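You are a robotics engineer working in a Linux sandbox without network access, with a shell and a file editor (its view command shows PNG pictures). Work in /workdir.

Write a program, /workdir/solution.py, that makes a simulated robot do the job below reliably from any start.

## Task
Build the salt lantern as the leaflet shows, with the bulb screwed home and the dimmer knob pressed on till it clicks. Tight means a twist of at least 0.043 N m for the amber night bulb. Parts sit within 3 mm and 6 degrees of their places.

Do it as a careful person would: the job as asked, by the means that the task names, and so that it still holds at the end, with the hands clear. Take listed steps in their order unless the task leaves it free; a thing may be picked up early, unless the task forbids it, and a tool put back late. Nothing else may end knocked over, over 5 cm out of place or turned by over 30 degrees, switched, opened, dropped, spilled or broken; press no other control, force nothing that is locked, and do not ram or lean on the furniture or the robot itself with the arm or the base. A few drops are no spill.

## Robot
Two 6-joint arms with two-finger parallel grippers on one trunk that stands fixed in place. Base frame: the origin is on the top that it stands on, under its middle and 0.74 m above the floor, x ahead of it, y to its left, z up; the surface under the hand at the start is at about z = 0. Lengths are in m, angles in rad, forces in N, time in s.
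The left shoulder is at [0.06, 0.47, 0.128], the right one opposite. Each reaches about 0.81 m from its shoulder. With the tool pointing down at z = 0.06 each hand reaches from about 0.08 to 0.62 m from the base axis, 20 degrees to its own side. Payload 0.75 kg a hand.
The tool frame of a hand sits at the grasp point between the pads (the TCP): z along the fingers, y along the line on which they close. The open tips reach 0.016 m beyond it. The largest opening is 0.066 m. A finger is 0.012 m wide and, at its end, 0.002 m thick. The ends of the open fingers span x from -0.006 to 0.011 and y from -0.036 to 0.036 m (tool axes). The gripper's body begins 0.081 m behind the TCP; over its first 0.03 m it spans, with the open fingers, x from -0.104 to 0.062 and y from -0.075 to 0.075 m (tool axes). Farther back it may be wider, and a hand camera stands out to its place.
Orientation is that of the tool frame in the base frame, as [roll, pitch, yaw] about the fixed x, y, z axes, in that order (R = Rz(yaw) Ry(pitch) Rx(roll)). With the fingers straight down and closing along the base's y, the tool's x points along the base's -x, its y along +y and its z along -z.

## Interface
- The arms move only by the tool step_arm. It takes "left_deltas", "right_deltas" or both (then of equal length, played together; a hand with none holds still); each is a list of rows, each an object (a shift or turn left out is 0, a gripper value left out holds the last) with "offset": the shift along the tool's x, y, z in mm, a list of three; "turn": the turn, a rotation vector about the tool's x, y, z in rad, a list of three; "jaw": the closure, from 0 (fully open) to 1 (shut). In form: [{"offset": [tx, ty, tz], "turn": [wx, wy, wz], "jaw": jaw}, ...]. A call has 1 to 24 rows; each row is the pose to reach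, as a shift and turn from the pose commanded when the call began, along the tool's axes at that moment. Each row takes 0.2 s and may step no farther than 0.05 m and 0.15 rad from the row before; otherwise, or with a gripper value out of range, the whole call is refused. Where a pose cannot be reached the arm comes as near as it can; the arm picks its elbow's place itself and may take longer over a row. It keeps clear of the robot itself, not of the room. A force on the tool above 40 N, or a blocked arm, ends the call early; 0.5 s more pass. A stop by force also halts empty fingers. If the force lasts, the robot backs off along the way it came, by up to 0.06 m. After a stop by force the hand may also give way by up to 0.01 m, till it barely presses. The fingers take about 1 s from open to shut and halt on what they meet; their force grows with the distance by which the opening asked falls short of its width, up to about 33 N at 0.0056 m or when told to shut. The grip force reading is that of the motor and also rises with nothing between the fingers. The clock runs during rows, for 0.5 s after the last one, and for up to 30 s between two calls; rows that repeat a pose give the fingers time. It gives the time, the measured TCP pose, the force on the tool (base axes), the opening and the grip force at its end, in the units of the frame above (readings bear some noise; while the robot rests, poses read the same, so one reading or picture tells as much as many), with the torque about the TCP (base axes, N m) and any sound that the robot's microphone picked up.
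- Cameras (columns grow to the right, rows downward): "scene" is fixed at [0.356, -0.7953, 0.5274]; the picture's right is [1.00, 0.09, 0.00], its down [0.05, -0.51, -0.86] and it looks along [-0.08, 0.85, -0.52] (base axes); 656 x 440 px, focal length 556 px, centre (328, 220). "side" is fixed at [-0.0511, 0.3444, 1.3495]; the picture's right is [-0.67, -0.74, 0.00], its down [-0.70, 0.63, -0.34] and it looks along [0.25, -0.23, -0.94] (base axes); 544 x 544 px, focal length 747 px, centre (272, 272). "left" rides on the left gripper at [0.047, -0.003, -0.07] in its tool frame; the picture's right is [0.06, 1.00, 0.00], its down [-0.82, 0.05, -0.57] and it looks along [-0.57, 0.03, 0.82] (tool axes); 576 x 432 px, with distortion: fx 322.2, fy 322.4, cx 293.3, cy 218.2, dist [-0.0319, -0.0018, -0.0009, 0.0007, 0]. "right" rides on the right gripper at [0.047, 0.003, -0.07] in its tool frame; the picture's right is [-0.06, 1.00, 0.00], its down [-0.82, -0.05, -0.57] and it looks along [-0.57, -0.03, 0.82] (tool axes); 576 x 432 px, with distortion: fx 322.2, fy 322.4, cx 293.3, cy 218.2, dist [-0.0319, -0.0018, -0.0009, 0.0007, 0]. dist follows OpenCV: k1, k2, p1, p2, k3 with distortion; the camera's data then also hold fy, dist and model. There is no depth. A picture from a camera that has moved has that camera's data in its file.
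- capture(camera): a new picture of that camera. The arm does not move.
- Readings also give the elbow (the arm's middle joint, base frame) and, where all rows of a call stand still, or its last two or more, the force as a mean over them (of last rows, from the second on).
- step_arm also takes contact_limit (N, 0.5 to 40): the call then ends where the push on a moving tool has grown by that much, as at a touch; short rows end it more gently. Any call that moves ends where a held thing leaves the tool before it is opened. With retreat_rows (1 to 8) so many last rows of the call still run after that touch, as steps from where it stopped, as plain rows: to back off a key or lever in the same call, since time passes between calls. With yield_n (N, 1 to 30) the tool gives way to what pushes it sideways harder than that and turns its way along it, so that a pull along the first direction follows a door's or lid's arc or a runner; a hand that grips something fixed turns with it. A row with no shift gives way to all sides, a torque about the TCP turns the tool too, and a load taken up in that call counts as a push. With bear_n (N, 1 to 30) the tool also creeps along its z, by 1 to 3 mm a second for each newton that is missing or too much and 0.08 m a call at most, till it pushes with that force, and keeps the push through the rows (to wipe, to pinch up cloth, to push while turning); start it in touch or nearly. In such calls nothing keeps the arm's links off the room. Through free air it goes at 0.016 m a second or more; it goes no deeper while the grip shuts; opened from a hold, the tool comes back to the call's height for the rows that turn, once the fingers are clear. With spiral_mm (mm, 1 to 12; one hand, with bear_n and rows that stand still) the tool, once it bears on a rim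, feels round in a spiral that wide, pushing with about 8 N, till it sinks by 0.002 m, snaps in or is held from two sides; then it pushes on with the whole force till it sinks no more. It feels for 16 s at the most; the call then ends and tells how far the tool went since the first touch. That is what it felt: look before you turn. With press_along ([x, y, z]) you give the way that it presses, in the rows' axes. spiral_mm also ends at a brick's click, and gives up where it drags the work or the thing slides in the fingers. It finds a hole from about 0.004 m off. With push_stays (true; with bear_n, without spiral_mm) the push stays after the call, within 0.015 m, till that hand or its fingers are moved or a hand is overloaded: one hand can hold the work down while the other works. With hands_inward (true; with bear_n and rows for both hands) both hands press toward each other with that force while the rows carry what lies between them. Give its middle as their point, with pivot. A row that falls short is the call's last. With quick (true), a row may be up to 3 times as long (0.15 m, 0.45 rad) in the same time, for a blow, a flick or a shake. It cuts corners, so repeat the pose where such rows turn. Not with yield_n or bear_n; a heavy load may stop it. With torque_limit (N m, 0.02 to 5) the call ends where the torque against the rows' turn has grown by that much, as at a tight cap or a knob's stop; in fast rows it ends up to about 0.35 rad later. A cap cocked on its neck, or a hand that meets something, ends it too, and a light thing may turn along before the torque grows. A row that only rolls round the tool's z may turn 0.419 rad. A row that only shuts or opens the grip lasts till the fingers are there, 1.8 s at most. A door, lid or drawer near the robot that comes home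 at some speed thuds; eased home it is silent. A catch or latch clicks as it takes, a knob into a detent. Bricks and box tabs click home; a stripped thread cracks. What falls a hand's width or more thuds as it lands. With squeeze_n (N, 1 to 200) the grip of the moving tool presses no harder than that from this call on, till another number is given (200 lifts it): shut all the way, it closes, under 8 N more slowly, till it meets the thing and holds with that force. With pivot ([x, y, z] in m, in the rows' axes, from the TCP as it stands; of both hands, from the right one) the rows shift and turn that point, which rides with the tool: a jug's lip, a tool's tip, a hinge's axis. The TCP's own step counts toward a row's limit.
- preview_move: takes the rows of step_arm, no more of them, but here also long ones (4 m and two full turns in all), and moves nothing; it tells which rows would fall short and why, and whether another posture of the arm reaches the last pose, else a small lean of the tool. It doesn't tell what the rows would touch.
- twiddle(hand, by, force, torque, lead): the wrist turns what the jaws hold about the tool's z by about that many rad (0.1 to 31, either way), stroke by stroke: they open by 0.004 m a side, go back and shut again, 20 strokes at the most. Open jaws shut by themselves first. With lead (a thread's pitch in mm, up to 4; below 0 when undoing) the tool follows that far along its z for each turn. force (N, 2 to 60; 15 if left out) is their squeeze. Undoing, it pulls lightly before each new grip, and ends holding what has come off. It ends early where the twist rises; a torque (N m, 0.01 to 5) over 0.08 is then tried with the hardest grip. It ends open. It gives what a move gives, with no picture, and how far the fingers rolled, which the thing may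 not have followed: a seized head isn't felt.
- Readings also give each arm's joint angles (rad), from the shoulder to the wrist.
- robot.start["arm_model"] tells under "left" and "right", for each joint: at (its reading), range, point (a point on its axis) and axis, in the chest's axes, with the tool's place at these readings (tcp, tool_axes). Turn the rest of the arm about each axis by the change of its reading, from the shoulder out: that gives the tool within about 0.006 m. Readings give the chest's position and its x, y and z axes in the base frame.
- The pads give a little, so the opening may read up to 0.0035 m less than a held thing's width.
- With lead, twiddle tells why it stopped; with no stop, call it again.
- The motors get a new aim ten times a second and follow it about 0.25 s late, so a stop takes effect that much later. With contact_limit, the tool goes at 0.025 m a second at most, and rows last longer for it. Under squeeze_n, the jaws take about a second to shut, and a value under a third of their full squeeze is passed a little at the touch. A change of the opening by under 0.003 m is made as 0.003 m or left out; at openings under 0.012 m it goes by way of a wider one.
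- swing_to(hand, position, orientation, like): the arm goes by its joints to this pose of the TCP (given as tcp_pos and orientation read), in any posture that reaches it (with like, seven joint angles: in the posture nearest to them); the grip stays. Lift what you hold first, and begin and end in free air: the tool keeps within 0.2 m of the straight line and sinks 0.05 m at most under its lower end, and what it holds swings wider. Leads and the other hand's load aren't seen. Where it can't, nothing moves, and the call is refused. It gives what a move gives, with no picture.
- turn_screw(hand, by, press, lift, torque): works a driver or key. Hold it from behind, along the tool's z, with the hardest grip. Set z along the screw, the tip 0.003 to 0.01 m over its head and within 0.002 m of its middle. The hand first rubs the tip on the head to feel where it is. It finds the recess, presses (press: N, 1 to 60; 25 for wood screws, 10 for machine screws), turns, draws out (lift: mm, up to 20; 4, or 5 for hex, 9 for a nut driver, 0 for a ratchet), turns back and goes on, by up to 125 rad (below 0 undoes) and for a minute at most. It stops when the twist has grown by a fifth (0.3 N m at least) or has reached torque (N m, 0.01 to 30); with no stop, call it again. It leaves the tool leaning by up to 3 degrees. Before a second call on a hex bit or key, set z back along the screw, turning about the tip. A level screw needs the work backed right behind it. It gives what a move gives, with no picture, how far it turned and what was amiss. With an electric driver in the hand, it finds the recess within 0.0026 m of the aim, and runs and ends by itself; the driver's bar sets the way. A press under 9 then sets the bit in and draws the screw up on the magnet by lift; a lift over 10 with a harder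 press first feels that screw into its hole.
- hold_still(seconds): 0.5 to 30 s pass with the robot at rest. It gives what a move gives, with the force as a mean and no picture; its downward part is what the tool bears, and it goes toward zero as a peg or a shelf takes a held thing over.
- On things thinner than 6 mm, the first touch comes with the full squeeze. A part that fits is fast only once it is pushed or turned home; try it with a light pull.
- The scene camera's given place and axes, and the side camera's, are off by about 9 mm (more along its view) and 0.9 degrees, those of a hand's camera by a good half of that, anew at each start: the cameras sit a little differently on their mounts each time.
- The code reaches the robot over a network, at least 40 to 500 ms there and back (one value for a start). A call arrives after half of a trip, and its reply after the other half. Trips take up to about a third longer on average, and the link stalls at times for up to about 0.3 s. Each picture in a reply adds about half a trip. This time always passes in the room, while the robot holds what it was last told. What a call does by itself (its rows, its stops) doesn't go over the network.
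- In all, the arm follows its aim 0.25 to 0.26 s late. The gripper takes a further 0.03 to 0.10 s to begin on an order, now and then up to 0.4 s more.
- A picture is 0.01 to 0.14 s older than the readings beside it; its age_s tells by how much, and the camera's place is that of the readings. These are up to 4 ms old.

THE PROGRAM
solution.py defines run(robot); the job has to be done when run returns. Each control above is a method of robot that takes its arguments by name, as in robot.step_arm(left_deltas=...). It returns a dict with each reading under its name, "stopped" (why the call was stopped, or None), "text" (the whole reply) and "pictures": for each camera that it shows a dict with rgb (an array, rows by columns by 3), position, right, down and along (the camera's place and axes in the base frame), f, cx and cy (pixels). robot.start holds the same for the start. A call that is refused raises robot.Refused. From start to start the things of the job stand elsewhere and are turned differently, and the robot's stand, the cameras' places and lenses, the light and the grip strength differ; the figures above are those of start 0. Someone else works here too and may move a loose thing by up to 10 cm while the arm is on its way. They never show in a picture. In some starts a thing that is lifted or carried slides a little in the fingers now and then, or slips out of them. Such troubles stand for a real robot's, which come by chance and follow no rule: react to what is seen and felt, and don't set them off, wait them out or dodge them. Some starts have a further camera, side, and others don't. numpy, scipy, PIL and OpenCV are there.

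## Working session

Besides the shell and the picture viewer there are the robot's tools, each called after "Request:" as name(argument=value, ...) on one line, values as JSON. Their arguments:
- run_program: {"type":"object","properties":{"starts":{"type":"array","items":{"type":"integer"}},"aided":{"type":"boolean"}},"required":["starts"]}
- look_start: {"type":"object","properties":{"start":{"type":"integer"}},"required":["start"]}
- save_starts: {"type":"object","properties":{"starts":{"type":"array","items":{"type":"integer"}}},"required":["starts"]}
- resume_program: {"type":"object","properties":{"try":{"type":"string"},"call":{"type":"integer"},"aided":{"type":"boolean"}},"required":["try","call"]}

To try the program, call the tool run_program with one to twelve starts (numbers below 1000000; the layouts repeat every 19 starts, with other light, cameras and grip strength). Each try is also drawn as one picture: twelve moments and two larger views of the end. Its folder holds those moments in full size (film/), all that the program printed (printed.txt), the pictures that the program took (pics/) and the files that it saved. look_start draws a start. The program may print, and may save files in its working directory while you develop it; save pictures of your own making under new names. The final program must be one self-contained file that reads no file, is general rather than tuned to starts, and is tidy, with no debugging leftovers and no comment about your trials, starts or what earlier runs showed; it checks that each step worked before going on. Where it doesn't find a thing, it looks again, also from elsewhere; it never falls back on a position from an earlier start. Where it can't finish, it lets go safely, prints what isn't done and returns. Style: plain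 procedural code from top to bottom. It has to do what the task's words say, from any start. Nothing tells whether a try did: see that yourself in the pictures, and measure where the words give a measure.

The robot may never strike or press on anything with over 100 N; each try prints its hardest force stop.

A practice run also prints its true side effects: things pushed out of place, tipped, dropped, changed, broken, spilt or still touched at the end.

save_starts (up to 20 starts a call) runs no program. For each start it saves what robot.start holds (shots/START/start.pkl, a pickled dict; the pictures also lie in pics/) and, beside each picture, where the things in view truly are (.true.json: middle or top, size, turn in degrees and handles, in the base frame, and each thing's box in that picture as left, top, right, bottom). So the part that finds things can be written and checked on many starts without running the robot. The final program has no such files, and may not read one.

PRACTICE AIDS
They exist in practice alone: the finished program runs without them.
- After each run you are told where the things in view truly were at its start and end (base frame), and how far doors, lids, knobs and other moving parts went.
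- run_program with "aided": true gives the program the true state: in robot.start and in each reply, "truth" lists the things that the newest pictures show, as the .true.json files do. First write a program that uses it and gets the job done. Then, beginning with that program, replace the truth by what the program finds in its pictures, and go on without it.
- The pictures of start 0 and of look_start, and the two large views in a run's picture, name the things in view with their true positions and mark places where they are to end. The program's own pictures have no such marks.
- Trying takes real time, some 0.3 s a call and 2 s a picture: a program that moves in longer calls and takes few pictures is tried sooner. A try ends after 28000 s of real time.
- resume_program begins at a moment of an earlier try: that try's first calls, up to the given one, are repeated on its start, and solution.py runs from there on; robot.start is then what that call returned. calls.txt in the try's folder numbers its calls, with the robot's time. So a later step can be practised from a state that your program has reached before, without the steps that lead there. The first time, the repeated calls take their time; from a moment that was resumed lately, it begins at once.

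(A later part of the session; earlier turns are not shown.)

```bash
cd /workdir && cat src/i_handle.py
```

```text
# ---------------------------------------------------------------- taking

SQUEEZE = {'bulb': 15}


def find_close(job, views, name):
    """Finds a part that is a few millimetres from where it was thought to be."""
    f, kind = job['scene'][name], kind_of(name)
    at = world_of(job['scene'], name)
    aloft = f['least'][2] > 2 * MM
    steps = np.r_[0, np.arange(-10.5, 11, 1.5) if aloft else np.arange(-21, 22, 1.5)] * MM
    yaws = np.r_[0, np.arange(-40, 41, 5)] if kind == 'bulb' else np.r_[0, np.arange(-9, 10, 1.5)] * (kind not in LOOSE)
    x, y, z, yaw = grid_of(steps, steps, steps if aloft else [0.0], [0.0] if aloft or not yaws.any() else yaws * DEG)
    middle = apply(at, SHAPES[kind]['solids'][0, :3])
    poses = likely_poses(job, views, name, pose(middle) @ flat(x, y, z, yaw) @ pose(-middle) @ at, 5)
    best = try_poses(job, views, name, [at, *poses], np.maximum(f['doubt'], (f['least'] > 0) * doubt_of(2, 1, 1, 1)), (6, 3))[0]
    if best['support'] > 0.6 and best['count'] > 25:
        f.update(at=best['at'], guess=best['at'], missing=False, support=best['support'])


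def eye_up(job, name, *hands):
    """Looks at a thing, and makes sure that it is where it was or close by."""
    views = look(job, *hands)
    f = job['scene'][name]
    if f['support'] < 0.72 and f['count'] > (60 if name == 'plinth' else 11):
        find_close(job, views, name)
        demand(not f['missing'], f'the {kind_of(name)} is not where it was')


def draw_back(job, hand, gap, distance, upward=0.0):
    """Opens the fingers and draws the hand back along them."""
    set_jaw(job, hand, min(WIDEST, gap))
    tool = true_tool(job, hand)
    slide(job, hand, pose(distance * unit(upward * UP - tool[:3, 2])) @ tool, 0.006)


def pick_up(job, name, hand, hold):
    """Takes a part with this grip (in its own axes)."""
    scene, kind = job['scene'], kind_of(name)
    back = depth_of(kind, hold) + 0.012
    job['failed grips'].append(world_of(scene, name) @ hold)
    set_jaw(job, hand, OPENING[kind])
    far, near = (joints_to(job, hand, world_of(scene, name) @ hold @ shift(z=-back - more)) for more in (0.018, 0.004))
    demand(travel(job, hand, far if np.isfinite(strain_of(far)) else near), f'there is no way to the {kind}')
    eye_up(job, name, hand)
    for _ in range(2):
        slide(job, hand, world_of(scene, name) @ hold @ shift(z=-back), 0.004)
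        eye_up(job, name, hand)
        target = world_of(scene, name) @ hold
        aside = np.linalg.norm(apply(inv(target), true_tool(job, hand)[:3, 3])[:2])
        if aside < 0.004:
            break
    demand(aside < 0.01, f'the hand does not get in line with the {kind}')
    scene[name]['missing'] = scene[name]['count'] > 30 and scene[name]['support'] < 0.62
    demand(not scene[name]['missing'], f'what lies there does not look like the {kind}')
    arrived = glide(job, hand, joints_to(job, hand, np.array([target @ shift(z=-d) for d in (back - 0.008, back / 2, 0)])),
                    0.004, free=False)
    off = apply(inv(true_tool(job, hand)) @ target, PAD) - PAD
    if arrived and np.linalg.norm(off) < 0.007:
        set_jaw(job, hand, 0.0, squeeze_n=SQUEEZE.get(kind, 200))
        send(job, hand, [job[hand]['aim']] * 3)
        if abs(job[hand]['gap'] + 0.0015 - WIDTH[kind]) < 0.004:
            put(job, name, pose(off * (1, 0, 1)) @ inv(hold), 0.0, hand)
            scene[name]['width'], job['failed grips'] = job[hand]['gap'], []
            return
    draw_back(job, hand, OPENING[kind], back)
    raise Setback(f'the fingers did not get hold of the {kind}')


def lift(job, hand, rise, stride=0.006):
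    return slide(job, hand, shift(z=rise) @ true_tool(job, hand), stride)


def held_at(job, name):
    f = job['scene'][name]
    return true_tool(job, f['parent']) @ f['carried']


def hand_over(job, name, seats, rise):
    """Passes a held part to the other hand, for a grip that suits one of the seats."""
    scene, kind = job['scene'], kind_of(name)
    held = scene[name]
    giver, taker = held['parent'], OTHER[held['parent']]
    _, tool, hold = plan_passing(job, name, giver, inv(held['at']), seats, rise)
    demand(tool is not None and park(job, taker) and travel(job, giver, joints_to(job, giver, tool)),
           f'the {kind} cannot be handed over')
    look(job, giver)
    put(job, name, inv(scene['board']['at']) @ held_at(job, name), doubt_of(2.5, 2.5, 1.5, 0 if kind in LOOSE else 1.5))
    try:
        pick_up(job, name, taker, hold)
    except Setback:
        scene[name] = held
        raise
    draw_back(job, giver, OPENING[kind], depth_of(kind, inv(held['at'])) + 0.035)
    look(job, taker)
    park(job, giver)


# ---------------------------------------------------------------- placing
# For each kind: the depths under the rim that its foot is brought to on its way in, and the depth that proves it in.

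ENTRY = {'knob': ((-2, 1, 4), 1.8), 'reflector': ((-2, 3, 8), 4), 'bulb': ((-2, 2, 6), 2.5), 'post': ((-1, 6, 10), 6.5),
         'tile': ((-2, 3, 8), 4), 'roof': ((-2, 3, 8), 4), 'dome': ((-2, 2, 5), 2.5)}
ASIDES = MM * np.array([(0, 0), (0, 0), (1, 0), (-1, 0), (0, 1), (0, -1)])


def joints_for(job, name, poses):
    """The readings at which the held part has these poses, in the plinth's axes."""
    f = job['scene'][name]
    return joints_to(job, f['parent'], world_of(job['scene'], 'plinth') @ np.array(poses) @ inv(f['carried']))


def carry(job, name, poses, stride=0.0015, **options):
    return glide(job, job['scene'][name]['parent'], joints_for(job, name, poses), stride, **options)


def off_seat(job, name, seat):
    """Where the held part is, in its seat's axes."""
    return six_of(inv(world_of(job['scene'], 'plinth') @ seat) @ held_at(job, name))


def rim_of(kind):
    """Points, in a part's axes, around where it first meets what takes it."""
    half = {'tile': (0.008, 0.046), 'roof': (0.074, 0.074), 'reflector': (0.027, 0.027), 'dome': (0.027, 0.027)}.get(kind, (0.015, 0.015))
    return np.array([(a * half[0], b * half[1], z) for a, b in CORNERS for z in (0.0, 0.008)])


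def watch(job, name, spots):
    """Brings the free hand's camera to see the spots from across the line of sight of the working hand's."""
    hand = job['scene'][name]['parent']
    sight = spots.mean(0) - world_of(job['scene'], hand + ' eye')[:3, 3]
    angles = np.array((30, 45, 60, 120, 135, 150) if kind_of(name) == 'tile' else (30, 50, 70, 90, 110, 130, 150))
    avoid = job['watched from'].setdefault(name, [])
    go_to_look(job, OTHER[hand], spots, (0.20, 0.24, 0.29), np.array([30, 38, 22, 48]) * DEG,
               np.arctan2(sight[1], sight[0]) + np.r_[angles, -angles] * DEG, avoid)
    avoid.append(world_of(job['scene'], OTHER[hand] + ' eye')[:3, 3])


def way_in(kind, toward, depths):
    """A part's poses, in its seat's axes, with its lowest point at these depths (mm) under the rim that takes it.
    It leans toward the shoulder and rights itself as it sinks, which keeps every joint moving one way. A post goes in
    corner first and is drawn into that corner of its hole."""
    depths, entry = np.array(depths, float), seats_of(kind)[1]
    if kind == 'post':
        corner = np.sign(toward) * (1, 1, 0)
        lean = np.interp(depths, (-24, -1, 6, 11, 14), (20, 14, 9.5, 3, 0)) * DEG
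        inside = np.interp(depths, (-1, 6, 10, 14), (4, -3, -2, 0.6)) * MM
        return np.array([pose((0.0136 - u) * corner + (entry - d * MM) * UP, rot(a * unit(np.cross(UP, corner))))
                         @ pose(-0.013 * corner) for d, a, u in zip(depths, lean, inside)])
    axis = spun(30 * DEG, 2) @ unit(np.cross(UP, toward))
    return np.array([pose((entry - d * MM) * UP, rot((ENTRY[kind][0][-1] - d) * 0.2 * DEG * axis)) for d in depths])


def depth_in(job, name, seat):
    """How far the held part is under the rim: a post with its lowest corner, a tile and the roof with their highest."""
    kind = kind_of(name)
    half = {'post': (0.013, 0.013), 'tile': (0, 0.043), 'roof': (POST_REACH, POST_REACH)}.get(kind, (0, 0))
    heights = apply(nudge(off_seat(job, name, seat)), np.c_[np.array(CORNERS) * half, np.zeros(4)])[:, 2]
    return seats_of(kind)[1] - (heights.min() if kind == 'post' else heights.max())


def choose_lean(job, name, seat):
    """The way, in the seat's axes, that the part is best leant on its way in."""
    hand, kind = job['scene'][name]['parent'], kind_of(name)
    toward = unit(apply(inv(world_of(job['scene'], 'plinth') @ seat), SHOULDER[hand]) * (1, 1, 0))
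    solids, balls = fixed_obstacles(job, hand, name), hand_balls(job[hand]['gap'])
    options = []
    for angle in (0, 45, -45, 90, -90, 135, -135, 180):
        q = joints_for(job, name, seat @ way_in(kind, spun(angle * DEG, 2) @ toward, (-20, -8, 3, ENTRY[kind][0][-1])))
        room = clearances(job, hand, q, solids, balls).min()
        options.append((min(strain_of(q).max(), 50) + abs(angle) / 60 + 4 * max(0, 1 - room / 0.009) ** 2, angle))
    return spun(min(options)[1] * DEG, 2) @ toward


def on_posts(job, kind, seat):
    """A tile's or the roof's seat, moved to where the tops of its posts really are."""
    if kind not in ('tile', 'roof'):
        return seat
    tops = np.array([[apply(at, POST_HIGH * UP)[:2] @ (1, 1j) for at in (seats_of('post', k)[0][0], job['scene'][name]['at'])]
                     for (other, k), name in job['built'].items() if other == 'post'])
    meant, real = tops[np.abs(tops[:, 0] - seat[:2, 3] @ (1, 1j)) < 0.08].T
    yaw = np.angle(((real - real.mean()) * (meant - meant.mean()).conj()).sum())
    return flat(real.mean().real, real.mean().imag, 0.0, yaw) @ shift(-meant.mean().real, -meant.mean().imag) @ seat


def enter(job, name, seat, toward, aside):
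    """Tries once to bring the held part's foot into its seat; tells whether it went in."""
    f, kind = job['scene'][name], kind_of(name)
    hand, (depths, enough) = f['parent'], ENTRY[kind]
    for _ in range(3):
        hover = on_posts(job, kind, seat) @ shift(*aside) @ way_in(kind, toward, (-20, -8))
        carry(job, name, hover[:1], 0.006)
        carry(job, name, hover[1:])
        eye_up(job, 'plinth', hand, OTHER[hand])
        demand(not f['missing'], f'the {kind} is not seen in the hand')
        goal = on_posts(job, kind, seat) @ shift(*aside)
        off = off_seat(job, name, goal @ way_in(kind, toward, [-8])[0])
        if np.linalg.norm(off[:2]) < (0.004 if kind == 'post' else 0.002) and abs(off[2]) < 0.005 and np.linalg.norm(off[3:]) < 2.5 * DEG:
            break
    demand(np.linalg.norm(off[:3]) < 0.008, f'the {kind} cannot be brought over its place')
    carry(job, name, goal @ way_in(kind, toward, depths), free=False, rest=2)
    look(job, hand, OTHER[hand])
    return not f['missing'] and depth_in(job, name, seat) > enough * MM


def lower(job, name, seat):
    """Lowers the entered part, upright, on to its seat; tells whether it got there."""
    start = off_seat(job, name, seat)[2]
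    if start > 0.016:
        heights = np.linspace(start, 0.008, int(start / 0.02) + 2)[1:]
        if not carry(job, name, [seat @ shift(z=z) for z in heights], 0.003, free=False, contact_limit=16):
            return False
    return carry(job, name, [seat @ shift(z=-0.001)], 0.002, free=False, rest=2)


def draw_out(job, name, seat):
    """Lifts the held part clear of the rim."""
    hand = job['scene'][name]['parent']
    lift(job, hand, max(0, seats_of(kind_of(name))[1] - off_seat(job, name, seat)[2]) + 0.012, 0.003)
    if job[hand]['lost']:
        lift(job, hand, 0.02)
        renew_aim(job, hand)


def insert(job, name, seat):
    """Brings the held part into its seat, and keeps hold of it."""
    scene, kind = job['scene'], kind_of(name)
    hand, entry = scene[name]['parent'], seats_of(kind)[1]
    toward = choose_lean(job, name, seat)
    park(job, OTHER[hand])
    demand(travel(job, hand, joints_for(job, name, seat @ way_in(kind, toward, [-22]))[0]), f'there is no way to carry the {kind}')
    watch(job, name, apply(world_of(scene, 'plinth') @ seat @ shift(z=entry + MM), rim_of(kind)))
    for aside in ASIDES:
        if enter(job, name, seat, toward, aside):
            if kind == 'bulb':
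                carry(job, name, [seat @ shift(z=entry - 0.008)], free=False)
                return
            if lower(job, name, on_posts(job, kind, seat)) or (kind == 'knob' and job['clicked']):
                look(job, hand, OTHER[hand])
                if off_seat(job, name, seat)[2] < (0.005 if kind != 'tile' else 0.008):
                    return
        draw_out(job, name, seat)
        demand(plan_seat(job, name, world_of(scene, 'plinth') @ seat[None], entry + 0.012)[1] is not None,
               f'the {kind} has swung in the fingers')
    raise Setback(f'the {kind} does not go in')


def let_go(job, name, at, parent='plinth'):
    """Leaves the held part at this pose."""
    f, kind = job['scene'][name], kind_of(name)
    put(job, name, at, doubt_of(1, 2, 1, 0 if kind in LOOSE else 1), parent, doubt_of(0.4, 0.4, 0.3, 0.3))
    draw_back(job, f['parent'], WIDTH[kind] + 0.014, depth_of(kind, inv(f['at'])) + 0.015, 1.0)


def unbuild(job, name):
    """Takes a part for loose again, where it is."""
    scene = job['scene']
    job['built'] = {seat: other for seat, other in job['built'].items() if other != name}
    job['clicked'] &= name != 'knob'
    missing = scene[name]['missing']
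    put(job, name, inv(scene['board']['at']) @ world_of(scene, name), doubt_of(2, 2, 2, 0 if name in LOOSE else 2),
        least=doubt_of(2, 1, 2, 0 if name in LOOSE else 2))
    scene[name]['missing'] = missing


def free_places(job, hand, reach):
    """Level places on the mat and the table with this much room round them."""
    solids = obstacles(job, hand)
    places = []
    for point in on_board(job, *np.column_stack(grid_of(np.arange(-0.26, 0.12, 0.025), np.arange(-0.38, 0.39, 0.025), [0.0]))):
        level, inside = level_at(job, point)
        if reach < abs(inside) < 0.5 and depth_to(solids[solids[:, 2] + solids[:, 14] > 0.01], point[None] + 0.015 * UP)[0] > reach + 0.035:
            places.append(point + level * UP)
    return np.reshape(places, (-1, 3))


def set_aside(job, name):
    """Puts the held part down on a free place, if possible the right way up."""
    scene, kind = job['scene'], kind_of(name)
    hand = scene[name]['parent']
    places = free_places(job, hand, {'post': 0.03, 'tile': 0.05, 'roof': 0.09}.get(kind, 0.025))
    rests = np.array([spin @ rest @ roll for rest in RESTS[kind] for spin in ROUND[::2]
                      for roll in (spins_of(kind)[::3] if abs(rest[2, 2]) < 0.5 else ROUND[:1])])
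    poses = (pose(places)[:, None] @ rests).reshape(-1, 4, 4)
    tools = shift(z=0.003) @ poses @ inv(scene[name]['at'])
    costs = (reach_cost(job, hand, tools, 0.03) + 6 * np.abs(poses[:, 2, 2] - RESTS[kind][0][2, 2])
             + 20 * np.linalg.norm(poses[:, :2, 3] - (0.27, 0.25 * np.sign(SHOULDER[hand][1])), axis=1) + 3 * (1 + tools[:, 2, 2]))
    costs[np.argsort(costs)[600:]] = np.inf
    _, i = cheapest_clear(job, hand, tools, costs, 0.03, fixed_obstacles(job, hand, name), hand_balls(OPENING[kind]))
    demand(i is not None and park(job, OTHER[hand]) and travel(job, hand, joints_to(job, hand, shift(z=0.03) @ tools[i])),
           f'there is no place to put the {kind} down')
    look(job, hand)
    down = inv(world_of(scene, 'plinth')) @ np.array([shift(z=z) @ poses[i] for z in (0.008, -0.001)])
    carry(job, name, down, 0.003, free=False, rest=2)
    let_go(job, name, inv(scene['board']['at']) @ poses[i], 'board')
    unbuild(job, name)
```

```bash
cd /workdir && cat src/j_steps.py; cat dev/harness.py dev/common.py dev/full.py; cat tools/brief.py tools/lg.sh tools/rr.py; ls runs | tail -30
```

```text
# ---------------------------------------------------------------- the steps

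COUNT = {'knob': 1, 'reflector': 1, 'bulb': 1, 'post': 4, 'tile': 4, 'roof': 1, 'dome': 1}
TIP = np.array([0.0025, 0.0, 0.016])
TIGHT = 0.065
PITCH = 2.8


def open_seats(job, kind):
    return [k for k in range(COUNT[kind]) if (kind, k) not in job['built']]


def world_seats(job, kind, k):
    """A seat's equal poses in the world's axes, and the height from which a part is brought down to it."""
    seats, entry = seats_of(kind, k)
    return world_of(job['scene'], 'plinth') @ seats, entry + 0.012


def find_again(job, name):
    """Searches for a thing that is gone, beginning where it was last seen. It may have been moved, or have fallen."""
    if not is_lost(job, name):
        return True
    fallen = name not in job['scene']
    last = (job['last seen'].get(name, job['scene']['board']['at']) if fallen else world_of(job['scene'], name))[:3, 3]
    if fallen or kind_of(name) in BOXES:
        return find_fallen(job, name, last) or (name in LOOSE and find_things(job, [name]))
    return find_things(job, [name], last) or (name in LOOSE and find_fallen(job, name, last))


def take_part(job, kind):
    """Takes up the next part: for the open seat that is hardest to reach, the one that suits it best."""
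    if kind == 'bulb' and kind in job['scene']:
        job['scene'][kind]['missing'] = True
    names = [name for name in PARTS if kind_of(name) == kind and name not in job['built'].values()]
    names = [name for name in names if find_again(job, name)]
    demand(names, f'the {kind} is not to be found')
    names = [name for name in names if job['scene'][name].get('fallen')] or names
    plans = [min([(*plan_grip(job, name, *world_seats(job, kind, k)), name, k) for name in names], key=lambda plan: plan[0])
             for k in open_seats(job, kind)]
    cost, hand, hold, name, k = max(plans, key=lambda plan: plan[0])
    if cost > 6:
        cost, hand, hold = min((cost, hand, hold), plan_relay(job, name, *world_seats(job, kind, k)), key=lambda plan: plan[0])
    if not hand:
        forget(job, name)
        raise Setback(f'the {kind} seems to lie where the hands cannot take it')
    park(job, OTHER[hand])
    pick_up(job, name, hand, hold)
    job['meant for'] = k
    lift(job, hand, 0.03)
    look(job, hand)
    return name


def seat_for(job, name):
    """The number and pose of an open seat that the held part can be brought to with the present grip, or None."""
    kind = kind_of(name)
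    if kind == 'bulb' and job['scene'][name]['at'][2, 2] > -np.cos(7 * DEG):
        return None
    options = [(*plan_seat(job, name, *world_seats(job, kind, k)), k) for k in open_seats(job, kind)]
    cost, i, k = min(options, key=lambda option: option[0] - 3 * (option[2] == job['meant for']))
    return (k, seats_of(kind, k)[0][i]) if cost < 8 else None


def turn_bulb(job, hand, angle):
    """Turns the bulb between the fingers by this angle at most; tells whether the twist rose."""
    reply = take_in(job, job['robot'].twiddle(hand=hand, by=angle, force=SQUEEZE['bulb'], torque=TIGHT,
                                              lead=PITCH * np.sign(angle)))
    lose_aim(job, hand)
    return 'twist' in str(reply['stopped'])


def off_home(job, name, seat):
    """How far a part that was let go is from its seat: sideways, above, and in lean."""
    off = six_of(inv(seat) @ job['scene'][name]['at'])
    return np.linalg.norm(off[:2]), off[2], np.linalg.norm(off[3:5])


def build_in(job, kind):
    """Brings one part of this kind to its seat. The bulb gets its first turn."""
    scene = job['scene']
    name = load_of(job, 'left') or load_of(job, 'right') or take_part(job, kind)
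    for _ in range(2):
        if not seat_for(job, name):
            hand_over(job, name, *world_seats(job, kind, job['meant for']))
    demand(seat_for(job, name), f'no grip was found that suits the {kind}')
    (k, seat), hand = seat_for(job, name), scene[name]['parent']
    insert(job, name, seat)
    if kind == 'bulb':
        park(job, OTHER[hand])
        turn_bulb(job, hand, 2 * np.pi)
    let_go(job, name, seat @ shift(z=0.005 * (kind == 'bulb')))
    job['built'][kind, k] = name
    look(job, hand, OTHER[hand])
    aside, above, lean = off_home(job, name, seat)
    if scene[name]['missing'] or aside > 0.004 or above > (0.011 if kind == 'bulb' else 0.004) or lean > 6 * DEG:
        unbuild(job, name)
        raise Setback(f'the {kind} is not home')


def come_over(job, name, point, aims, costs, gap):
    """Brings the hand that suits best over a point of a part and looks at it; gives that hand and the best of the aims
    (tool poses from the point)."""
    tools, options = pose(apply(world_of(job['scene'], name), point)) @ aims, []
    for hand in HANDS:
        totals = costs + reach_cost(job, hand, tools, 0.03) + 0.3 * np.abs(joints_to(job, hand, tools) - job[hand]['q']).sum(1)
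        options.append((*cheapest_clear(job, hand, tools, totals, 0.03, fixed_obstacles(job, hand, name), hand_balls(gap)), hand))
    _, i, hand = min(options, key=lambda option: option[0])
    demand(i is not None and park(job, OTHER[hand]), f'the {name} is out of reach')
    set_jaw(job, hand, gap, squeeze_n=200)
    demand(travel(job, hand, joints_to(job, hand, shift(z=0.02 + gap / 2) @ tools[i])), f'there is no way to the {name}')
    try:
        eye_up(job, name, hand)
    except Setback:
        unbuild(job, name)
        raise
    return hand, aims[i]


def press_knob(job):
    """Presses the knob with the shut fingertips, ever harder, till it clicks."""
    tilts = np.repeat([0, -12, 12, -24, 24], len(ROUND)) * DEG
    aims = np.tile(ROUND, (5, 1, 1)) @ pose(axes=DOWN @ spun(tilts, 1)) @ pose(-TIP)
    hand, aim = come_over(job, 'knob', 0.016 * UP, aims, 8 * tilts ** 2, 0.0)
    target = pose(apply(world_of(job['scene'], 'knob'), 0.016 * UP)) @ aim
    slide(job, hand, shift(z=0.004) @ target, 0.004)
    steer(job, hand, target, TIP)
    slide(job, hand, shift(z=-0.002) @ target, 0.0015, free=False)
    for _ in range(8):
        if job['clicked'] or job['reply'][hand + '_force'][2] > 31 or not bear_down(job, hand, 5, TIP):
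            break
    lift(job, hand, 0.03)
    demand(job['clicked'], 'the knob did not click')


def tighten_bulb(job):
    """Screws the bulb down till the twist has risen twice running, and looks whether it is home. If it jammed before,
    it is first turned back."""
    scene, seat = job['scene'], seats_of('bulb')[0][0]
    aims = ROUND @ pose(PAD[2] * UP, DOWN)
    rolls = [np.abs(joints_to(job, hand, world_of(scene, 'bulb') @ aims)[:, 5]) for hand in HANDS]
    hand, aim = come_over(job, 'bulb', 0.041 * UP, aims, 0.5 * np.minimum(*rolls), OPENING['bulb'])
    axis = world_of(scene, 'plinth') @ shift(z=scene['bulb']['at'][2, 3] + 0.041)
    target = pose(axis[:3, 3]) @ aim
    slide(job, hand, shift(z=0.01) @ target, 0.005)
    slide(job, hand, target, 0.003)
    steer(job, hand, target, PAD * UP, 0.5 * MM)
    if job['jammed']:
        turn_bulb(job, hand, -3.0)
    risen = any(turn_bulb(job, hand, 12.0) and turn_bulb(job, hand, 3.0) for _ in range(3))
    put(job, 'bulb', seat, doubt_of(0.5, 3, 0.5, 0), 'plinth', doubt_of(0.3, 0.3, 0.3, 0))
    draw_back(job, hand, OPENING['bulb'], 0.04)
    go_to_look(job, OTHER[hand], apply(world_of(scene, 'bulb'), np.outer((0.015, 0.04, 0.06), UP)), (0.2, 0.25), np.array([30, 40]) * DEG)
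    eye_up(job, 'bulb', OTHER[hand], hand)
    job['tight'] = risen and off_home(job, 'bulb', seat)[1] < 0.002
    job['jammed'] = risen and not job['tight']
    demand(job['tight'], 'the bulb is not screwed home')


def whats_left(job):
    """The steps that are not done, in the leaflet's order."""
    steps = []
    for kind in COUNT:
        steps += [kind] * len(open_seats(job, kind))
        steps += ['pressing the knob'] * (kind == 'knob' and not job['clicked'])
        steps += ['tightening the bulb'] * (kind == 'bulb' and not job['tight'])
    return steps


def do_step(job, step):
    demand(find_again(job, 'plinth'), 'the plinth is not to be found')
    if step == 'pressing the knob':
        press_knob(job)
    elif step == 'tightening the bulb':
        tighten_bulb(job)
    else:
        build_in(job, step)


def attempt(job, action, *arguments):
    """Tells whether an action went through."""
    try:
        action(job, *arguments)
    except (Setback, job['robot'].Refused) as setback:
        print(f'Setback: {setback}.')
        return False
    return True


def run(robot):
    job = new_job(robot)
    setbacks = 0 if attempt(job, survey) else np.inf
    while whats_left(job) and setbacks < 9:
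        setbacks = 0 if attempt(job, do_step, whats_left(job)[0]) else setbacks + 1
        held = load_of(job, 'left') or load_of(job, 'right')
        if held and (setbacks == 9 or (setbacks % 3 == 0 and kind_of(held) != 'tile')):
            attempt(job, set_aside, held)
    for hand in HANDS:
        attempt(job, park, hand)
    print('Not done: ' + ', '.join(whats_left(job)) + '.' if whats_left(job) else 'The lantern is built.')
import pickle,time,traceback,copy,os,sys
np.set_printoptions(precision=1,suppress=True,linewidth=200)
DEV={'n':0,'calls':[],'looks':[],'marks':{},'log':[],'t0':time.time()}
SIX=np.array([1e3,1e3,1e3,1/DEG,1/DEG,1/DEG])
def log(*a):
    DEV['log'].append(f"[{DEV['n']}] "+' '.join(f'{x:.2f}' if isinstance(x,(float,np.floating)) else str(x) for x in a))
def slim(job):
    j={k:v for k,v in job.items() if k not in('robot','reply')}
    for h in HANDS: j[h]={**j[h],'view':{k:v for k,v in j[h]['view'].items() if k in('focal','centre','dist')}}
    j['scene']={n:{**f,'form':'kit' if f['form'] is SHAPES.get(kind_of(n),0) else f['form']} for n,f in j['scene'].items()}
    return pickle.dumps(j)
def unslim(b,robot=None):
    job=pickle.loads(b);job['robot']=robot
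    for n,f in job['scene'].items():
        if isinstance(f['form'],str): f['form']=SHAPES[kind_of(n)]
    for h in HANDS:
        job[h]['view']['blind']=np.zeros((432,576),np.uint8);mask_fingers(job[h]['view'],job[h]['mount'],job[h]['gap'])
    return job
class Proxy:
    def __init__(s,r): s.r=r;s.start=r.start;s.Refused=r.Refused
    def __getattr__(s,name):
        def call(**kw):
            try: out=getattr(s.r,name)(**kw)
            except s.Refused as e: log('REFUSED',name,e);raise
            DEV['n']+=1
            keep={k:v for k,v in out.items() if k!='pictures'};keep['pictures']={c:{k:v for k,v in p.items() if k!='rgb'} for c,p in out.get('pictures',{}).items()}
            for c,p in out.get('pictures',{}).items(): keep['pictures'][c]['png']=cv2.imencode('.png',np.asarray(p['rgb']),[cv2.IMWRITE_PNG_COMPRESSION,1])[1]
            DEV['calls'].append((DEV['n'],name,kw,keep))
            if out.get('truth'): DEV['truth']=out['truth']
            if name!='capture':
                extra=[l for l in out['text'].split('\n') if not l.startswith(('time:','left_','right_','chest ','left joints allow','right joints allow','stops so far')) and l.strip()]
                if extra or out['stopped']: log('SAYS',name,out['stopped'],' | '.join(extra)[:400])
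            return out
        return call
def mark(job,label):
    DEV['marks'][label]=(DEV['n'],slim(job));log('MARK',label,'cpu',time.process_time(),'wall',time.time()-DEV['t0'])
def resume(robot,run,label):
    n,b=pickle.load(open(f'/workdir/runs/{run}/marks.pkl','rb'))[label];job=unslim(b,robot);DEV['n']=n
    job['reply']=robot.start
    return job
_look=look
def look(job,*hands):
    before=slim(job);views=_look(job,*hands);DEV['looks'].append((DEV['n'],hands,before,slim(job)))
    job['located']=all(job[h]['located'] for h in hands);log('look',hands,[job[h]['located'] for h in hands],' '.join(f"{n.replace(' ','')}:{f['support']:.2f}/{f['count']}" for n,f in job['scene'].items() if f.get('count',0)>=12 and(f['support']<0.8 or n in('board','plinth') or f['parent'] in HANDS)))
    return views
_correct=correct_fix
def correct_fix(job,hand,seen,spread):
    d=six_of(inv(over_board(job['fix'],hand,job[hand]['q']))@seen)*SIX;ok=_correct(job,hand,seen,spread)
    if not ok or DEV.get('verbose'): log('fix',hand,ok,d.round(2).tolist())
    return ok
_run=globals().get('run')
def run(robot):
    try: (globals().get('experiment') or _run)(Proxy(robot))
    except SystemExit: pass
    except Exception: log(traceback.format_exc());print(traceback.format_exc()[-700:])
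    finally:
        log('END cpu',time.process_time())
        open('log.txt','w').write('\n'.join(DEV['log'])+'\n');pickle.dump(DEV['marks'],open('marks.pkl','wb'))
        pickle.dump({k:DEV[k] for k in('calls','looks')},open('log.pkl','wb'))
def say_truth(word):
    log('   truth',[(t['centre'],t['yaw'],t['tilt']) for t in DEV.get('truth',[]) if word in t['name']])
def state(job,hand):
    r=job['reply']
    return f"F {np.array(r.get(hand+'_mean force',r[hand+'_force']))} gap {job[hand]['gap']*1e3:.1f}"
def tilt_of(G): return np.degrees(np.arctan2(np.hypot(G[0,2],G[1,2]),-G[2,2]))*np.sign(G[2,0])
def slip_of(f): return six_of(pose(-PAD)@f['at']@inv(f['gripped'])@pose(PAD))*SIX
def wrapped(fn):
    old=globals()[fn.__name__]
    return lambda *a,**kw:fn(old,*a,**kw)
def spy(fn): globals()[fn.__name__]=wrapped(fn);return globals()[fn.__name__]
@spy
def look(old,job,*hands):
    v=old(job,*hands);name=load_of(job,hands[0])
    if job['located']: DEV['log'].pop()
    if name:
        f=job['scene'][name];log('   look  off',off_seat(job,name,DEV['aimed'])*SIX if 'aimed' in DEV and len(hands)>1 else '','slip',slip_of(f),f"{f['support']:.2f}/{f['count']}")
    return v
@spy
def carry(old,job,name,poses,*a,**kw):
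    r=old(job,name,poses,*a,**kw);DEV['aimed']=poses[-1]
    log('   carry off',off_seat(job,name,poses[-1])*SIX,state(job,job['scene'][name]['parent']));return r
@spy
def enter(old,job,name,seat,toward,aside):
    ok=old(job,name,seat,toward,aside);log('ENTER',name,ok,depth_in(job,name,seat)*1e3);return ok
@spy
def pick_up(old,job,name,hand,hold):
    log('PICK',name,hand,f'tilt {tilt_of(hold):.0f} z {apply(hold,PAD)[2]*1e3:.0f}');old(job,name,hand,hold)
    log('   got',six_of(job['scene'][name]['at']@hold)[:3]*1e3,state(job,hand))
@spy
def eye_up(old,job,name,*hands):
    a=world_of(job['scene'],name)
    try: old(job,name,*hands)
    finally:
        f=job['scene'][name];d=six_of(inv(a)@world_of(job['scene'],name))*SIX
        if name!='plinth' or f['support']<.72: log('   eye',name,d,f"{f['support']:.2f}/{f['count']}")
@spy
def insert(old,job,name,seat):
    mark(job,name+' held');old(job,name,seat);mark(job,name+' in')
@spy
def bear_down(old,job,hand,*a):
    r=old(job,hand,*a);log('   press',state(job,hand));return r
@spy
def do_step(old,job,step):
    DEV['steps']=DEV.get('steps',0)+1;mark(job,f"step {DEV['steps']}");before=set(job['built'].values())
    if step==DEV.get('stop'): raise SystemExit
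    try: old(job,step)
    except Setback as e: log('SETBACK',step,e);raise
    for (kind,k),n in job['built'].items():
        if n not in before: f=job['scene'][n];log('BUILT',n,k,min((six_of(inv(s)@f['at'])*SIX for s in seats_of(kind,k)[0]),key=lambda d:abs(d[5])),f"{f['support']:.2f}/{f['count']}")
def go_on(job,limit=4):
    n=0
    while whats_left(job) and n<limit:
        try: do_step(job,whats_left(job)[0]);n=0
        except Setback as e: print('Setback:',e);n+=1
@spy
def set_aside(old,job,name):
    log('ASIDE',name)
    try: old(job,name)
    except Setback as e: log('SETBACK aside',e);raise
@spy
def tighten_bulb(old,job):
    try: old(job)
    finally: log('   bulb',np.array(off_home(job,'bulb',seats_of('bulb')[0][0]))*(1e3,1e3,1/DEG));say_truth('bulb')
@spy
def note_part(old,job,name,f):
    old(job,name,f);log('FOUND',name,world_of(job['scene'],name)[:3,3]*1e3,f"{f['support']:.2f}/{f['count']}")
import sys,glob,re
for d in sorted(glob.glob(f'/workdir/runs/{sys.argv[1]}*')):
    L=open(d+'/log.txt').read().split('\n');out=[];cur=''
    for l in L:
        m=re.match(r'\[(\d+)\] +(.*)',l)
        if not m: 
            if 'Error' in l: out.append(l)
            continue
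        n,t=m.groups();w=t.split()
        if w[0]=='PICK': cur+=f' <{n}:{w[1][:4]}{w[2] if w[2].isdigit() else ""}{[x for x in w if x in("left","right")][0][0]}'
        elif w[0]=='ENTER': cur+='+' if 'True' in t else '-'
        elif w[0]=='BUILT': cur+='>'
        elif w[0] in('SETBACK','ASIDE','REFUSED'): cur+=f'\n   [{n}] {t[:90]}\n  '
        elif w[0]=='SAYS' and w[1]!='twiddle' and 'None stops so far' not in t: cur+=f' ({n} {t[14:70].replace("None ","")})'
        elif w[0]=='END': cur+=f' END {n} cpu {w[-1]}'
    print(d.split('/')[-1],cur,*out)
#!/bin/bash
# lg.sh RUN from to
awk -v a=$2 -v b=$3 '{n=substr($1,2)+0; if(n>=a&&n<=b&&$0!~/None stops so far/&&$2!="MARK")print}' /workdir/runs/$1*/log.txt | sed -E 's/ +/ /g' | cut -c1-${4:-150}
"""offline access to a harness run"""
import sys;sys.path.insert(0,'/workdir/tools')
import lib,glob,pickle,cv2,numpy as np
from mont import mont
import dbg
M=lib.load(sorted(glob.glob('/workdir/src/[a-z]_*.py'))+['/workdir/dev/harness.py']);globals().update({k:v for k,v in M.__dict__.items() if k[0]!='_'})
def load(run):
    return pickle.load(open(glob.glob(f'/workdir/runs/{run}*')[0]+'/log.pkl','rb'))
def picture(D,n):
    c=[c for c in D['calls'] if c[0]==n][0];(h,p),=c[3]['pictures'].items()
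    return h,{**p,'rgb':cv2.imdecode(p['png'],1)}
def at_look(D,n,after=True):
    n,hands,a,b=[l for l in D['looks'] if l[0]>=n][0];job=unslim(b if after else a);views={}
    for k,h in enumerate(hands):
        h,p=picture(D,n-len(hands)+1+k);v=make_view(p);job[h]['view']=mask_fingers(v,job[h]['mount'],job[h]['gap']);views[h+' eye']=v
        job[h]['q']=unslim(b)[h]['q']
    place_arms(job)
    return job,views
def show(run,ns,cols=2,scale=1.3,crop=None,dots=True,out='v/a.png'):
    D=load(run);ims=[];lab=[]
    for n in ns or [l[0] for l in D['looks']]:
        job,views=at_look(D,n)
        for e,v in views.items():
            a=dbg.draw(M,job['scene'] if dots else {e:frame(np.eye(4))},e,v,scale)
            if crop: a=a[int(crop[1]*scale):int(crop[3]*scale),int(crop[0]*scale):int(crop[2]*scale)]
            ims.append(a);lab.append(f'{n} {e}')
    mont(ims,cols,1,out,lab)
if __name__=='__main__':
    import argparse;p=argparse.ArgumentParser();p.add_argument('run');p.add_argument('ns',type=int,nargs='*');p.add_argument('-c',type=int,default=2);p.add_argument('-s',type=float,default=1.2);p.add_argument('-x',type=int,nargs=4);p.add_argument('-n',action='store_true');a=p.parse_args()
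    show(a.run,a.ns,a.c,a.s,a.x,not a.n)
015_start2
016_start1
017_start1
018_start0
018_start1
018_start2
019_start0
019_start3
019_start5
020_start6
020_start7
020_start8
020_start9
021_start10
021_start11
021_start12
021_start13
021_start14
022_start29
022_start30
022_start31
022_start32
022_start33
022_start34
022_start35
022_start36
022_start37
022_start38
022_start39
022_start40
```

```bash
cd /workdir; cat tools/table.py tools/t_plan.py tools/dbg.py; ls runs/022_start31 shots | head -60; nproc; free -g | head -2
```

```text
import pickle,json,glob,numpy as np,cv2
def truth(i):
    T={}
    for f in glob.glob(f'shots/{i}/pics/*.true.json'):
        for t in json.load(open(f))['things']:
            T[(t['name'],tuple(t['centre']))]=t
    return list(T.values())
if __name__=='__main__':
  for i in range(19):
    T=truth(i); g=lambda n:[t for t in T if n in t['name']][0]
    print(i,*[f"{n}:{g(n)['centre'][0]:.3f},{g(n)['centre'][1]:.3f},{g(n)['centre'][2]:.3f} y{g(n)['yaw']:.0f} t{g(n)['tilt']}|" for n in ['board','leaflet','plinth','bulb','knob','refl','dome']])
import sys;sys.path.insert(0,'/workdir/tools')
from rr import *
import types
from table import truth
def true_job(i):
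    s=pickle.load(open(f'shots/{i}/start.pkl','rb'));job=new_job(types.SimpleNamespace(start=s));del job['scene']['unknown']
    T={t['name'].split()[-1]:t for t in truth(i)};b=T['board'];B=flat(*b['centre'][:2],0,b['yaw']*DEG+np.pi/2);stock_board(job,B)
    t=T['plinth'];put(job,'plinth',inv(B)@flat(*t['centre'][:2],.036,t['yaw']*DEG)@shift(0,.018,0),0)
    t=T['leaflet'];put(job,'leaflet',inv(B)@flat(*t['centre'][:2],0,t['yaw']*DEG+np.pi/2)@shift(-.0965),0);job['scene']['leaflet']['margin']=.005
    for n in LOOSE:
        t=T[n];put(job,n,inv(B)@(flat(*t['centre'][:2],t['centre'][2]-.013,t['yaw']*DEG+np.pi*(i%2))@LYING if n=='bulb' else shift(*t['centre'][:2],max(0,t['foot_top_z'][0])+.004*(t['tilt']>0))),0)
    place_arms(job);return job
def tilt(G): return np.degrees(np.arctan2(G[2,0],-G[2,2]))
if __name__=='__main__':
  for i in range(19):
    job=true_job(i);sc=job['scene'];P=world_of(sc,'plinth');out=f'{i:2d}';t=time.time()
    for kind in('knob','reflector','bulb','post','tile','roof','dome'):
        todo=list(range(4)) if kind in('post','tile') else [0]
        while todo:
            names=[n for n in sc if kind_of(n)==kind and sc[n]['parent']=='board']
            opts=[min([plan_grip(job,n,P@seats_of(kind,k)[0],seats_of(kind,k)[1]+.012)+(n,k) for n in names],key=lambda o:o[0]) for k in todo]
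            c,h,G,n,k=max(opts,key=lambda o:o[0]);todo.remove(k)
            out+=f" {kind[:3]}:{c:.1f}{h[0] if h else '-'}{tilt(G) if h else 0:.0f}";put(job,n,seats_of(kind,k)[0][0],0,'plinth')
    print(out,f'{time.time()-t:.1f}s',flush=True)
import numpy as np,cv2
def draw(M,scene,cam,view,scale=2,all_=False):
    a=cv2.resize(np.ascontiguousarray(view['rgb'][:,:,::-1]),None,fx=scale,fy=scale,interpolation=cv2.INTER_CUBIC)
    a=(255*(a/255.)**0.8).astype(np.uint8)
    for p in M.match(scene,{cam:view},3):
        gap,bel,spots,seen,_=M.misfit(scene,{cam:view},p,0.9)
        px=(M.project(view,seen)+0.5)*scale-0.5
        for (x,y),b in zip(px,bel):
            cv2.circle(a,(int(x*8),int(y*8)),int(8*0.55*scale),(0,255,0) if b>0.5 else (255,0,255),-1,cv2.LINE_AA,3)
    return a
def rectify(M,view,cam,T,x0,x1,y0,y1,z,ppm=4,grid=10):
    xs=np.arange(x0,x1,1/ppm)+0.5/ppm;ys=np.arange(y1,y0,-1/ppm)-0.5/ppm
    X,Y=np.meshgrid(xs,ys);P=np.stack([X/1000,Y/1000,np.full_like(X,z)],-1)
    px=M.project(view,M.apply(M.inv(cam)@T,P)).astype(np.float32)
    a=cv2.remap(np.ascontiguousarray(view['rgb'][:,:,::-1]),px[...,0],px[...,1],cv2.INTER_CUBIC)
    a=(255*(a/255.)**0.8).astype(np.uint8)
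    if grid:
        b=a.copy()
        for x in np.arange(np.ceil(x0/grid)*grid,x1,grid):
            i=int((x-x0)*ppm);b[:,i]=(0,255,255) if x==0 else (255,255,0)
            if x%(2*grid)==0: cv2.putText(a,f'{x:.0f}',(i+1,a.shape[0]-3),0,0.35,(255,255,255),1); cv2.putText(b,f'{x:.0f}',(i+1,a.shape[0]-3),0,0.35,(255,255,255),1)
        for y in np.arange(np.floor(y0/grid+1)*grid,y1,grid):
            i=int((y1-y)*ppm);b[i]=(0,255,255) if y==0 else (255,255,0)
            if y%(2*grid)==0: cv2.putText(a,f'{y:.0f}',(1,i-1),0,0.35,(255,255,255),1);cv2.putText(b,f'{y:.0f}',(1,i-1),0,0.35,(255,255,255),1)
        a=cv2.addWeighted(a,0.65,b,0.35,0)
    return a
runs/022_start31:
calls.txt
film
film.png
log.pkl
log.txt
marks.pkl
pics
printed.txt
solution.py

shots:
0
1
10
11
12
13
14
15
16
17
18
2
3
4
5
6
7
8
9
2
               total        used        free      shared  buff/cache   available
Mem:               3           0           3           0           0           3
```

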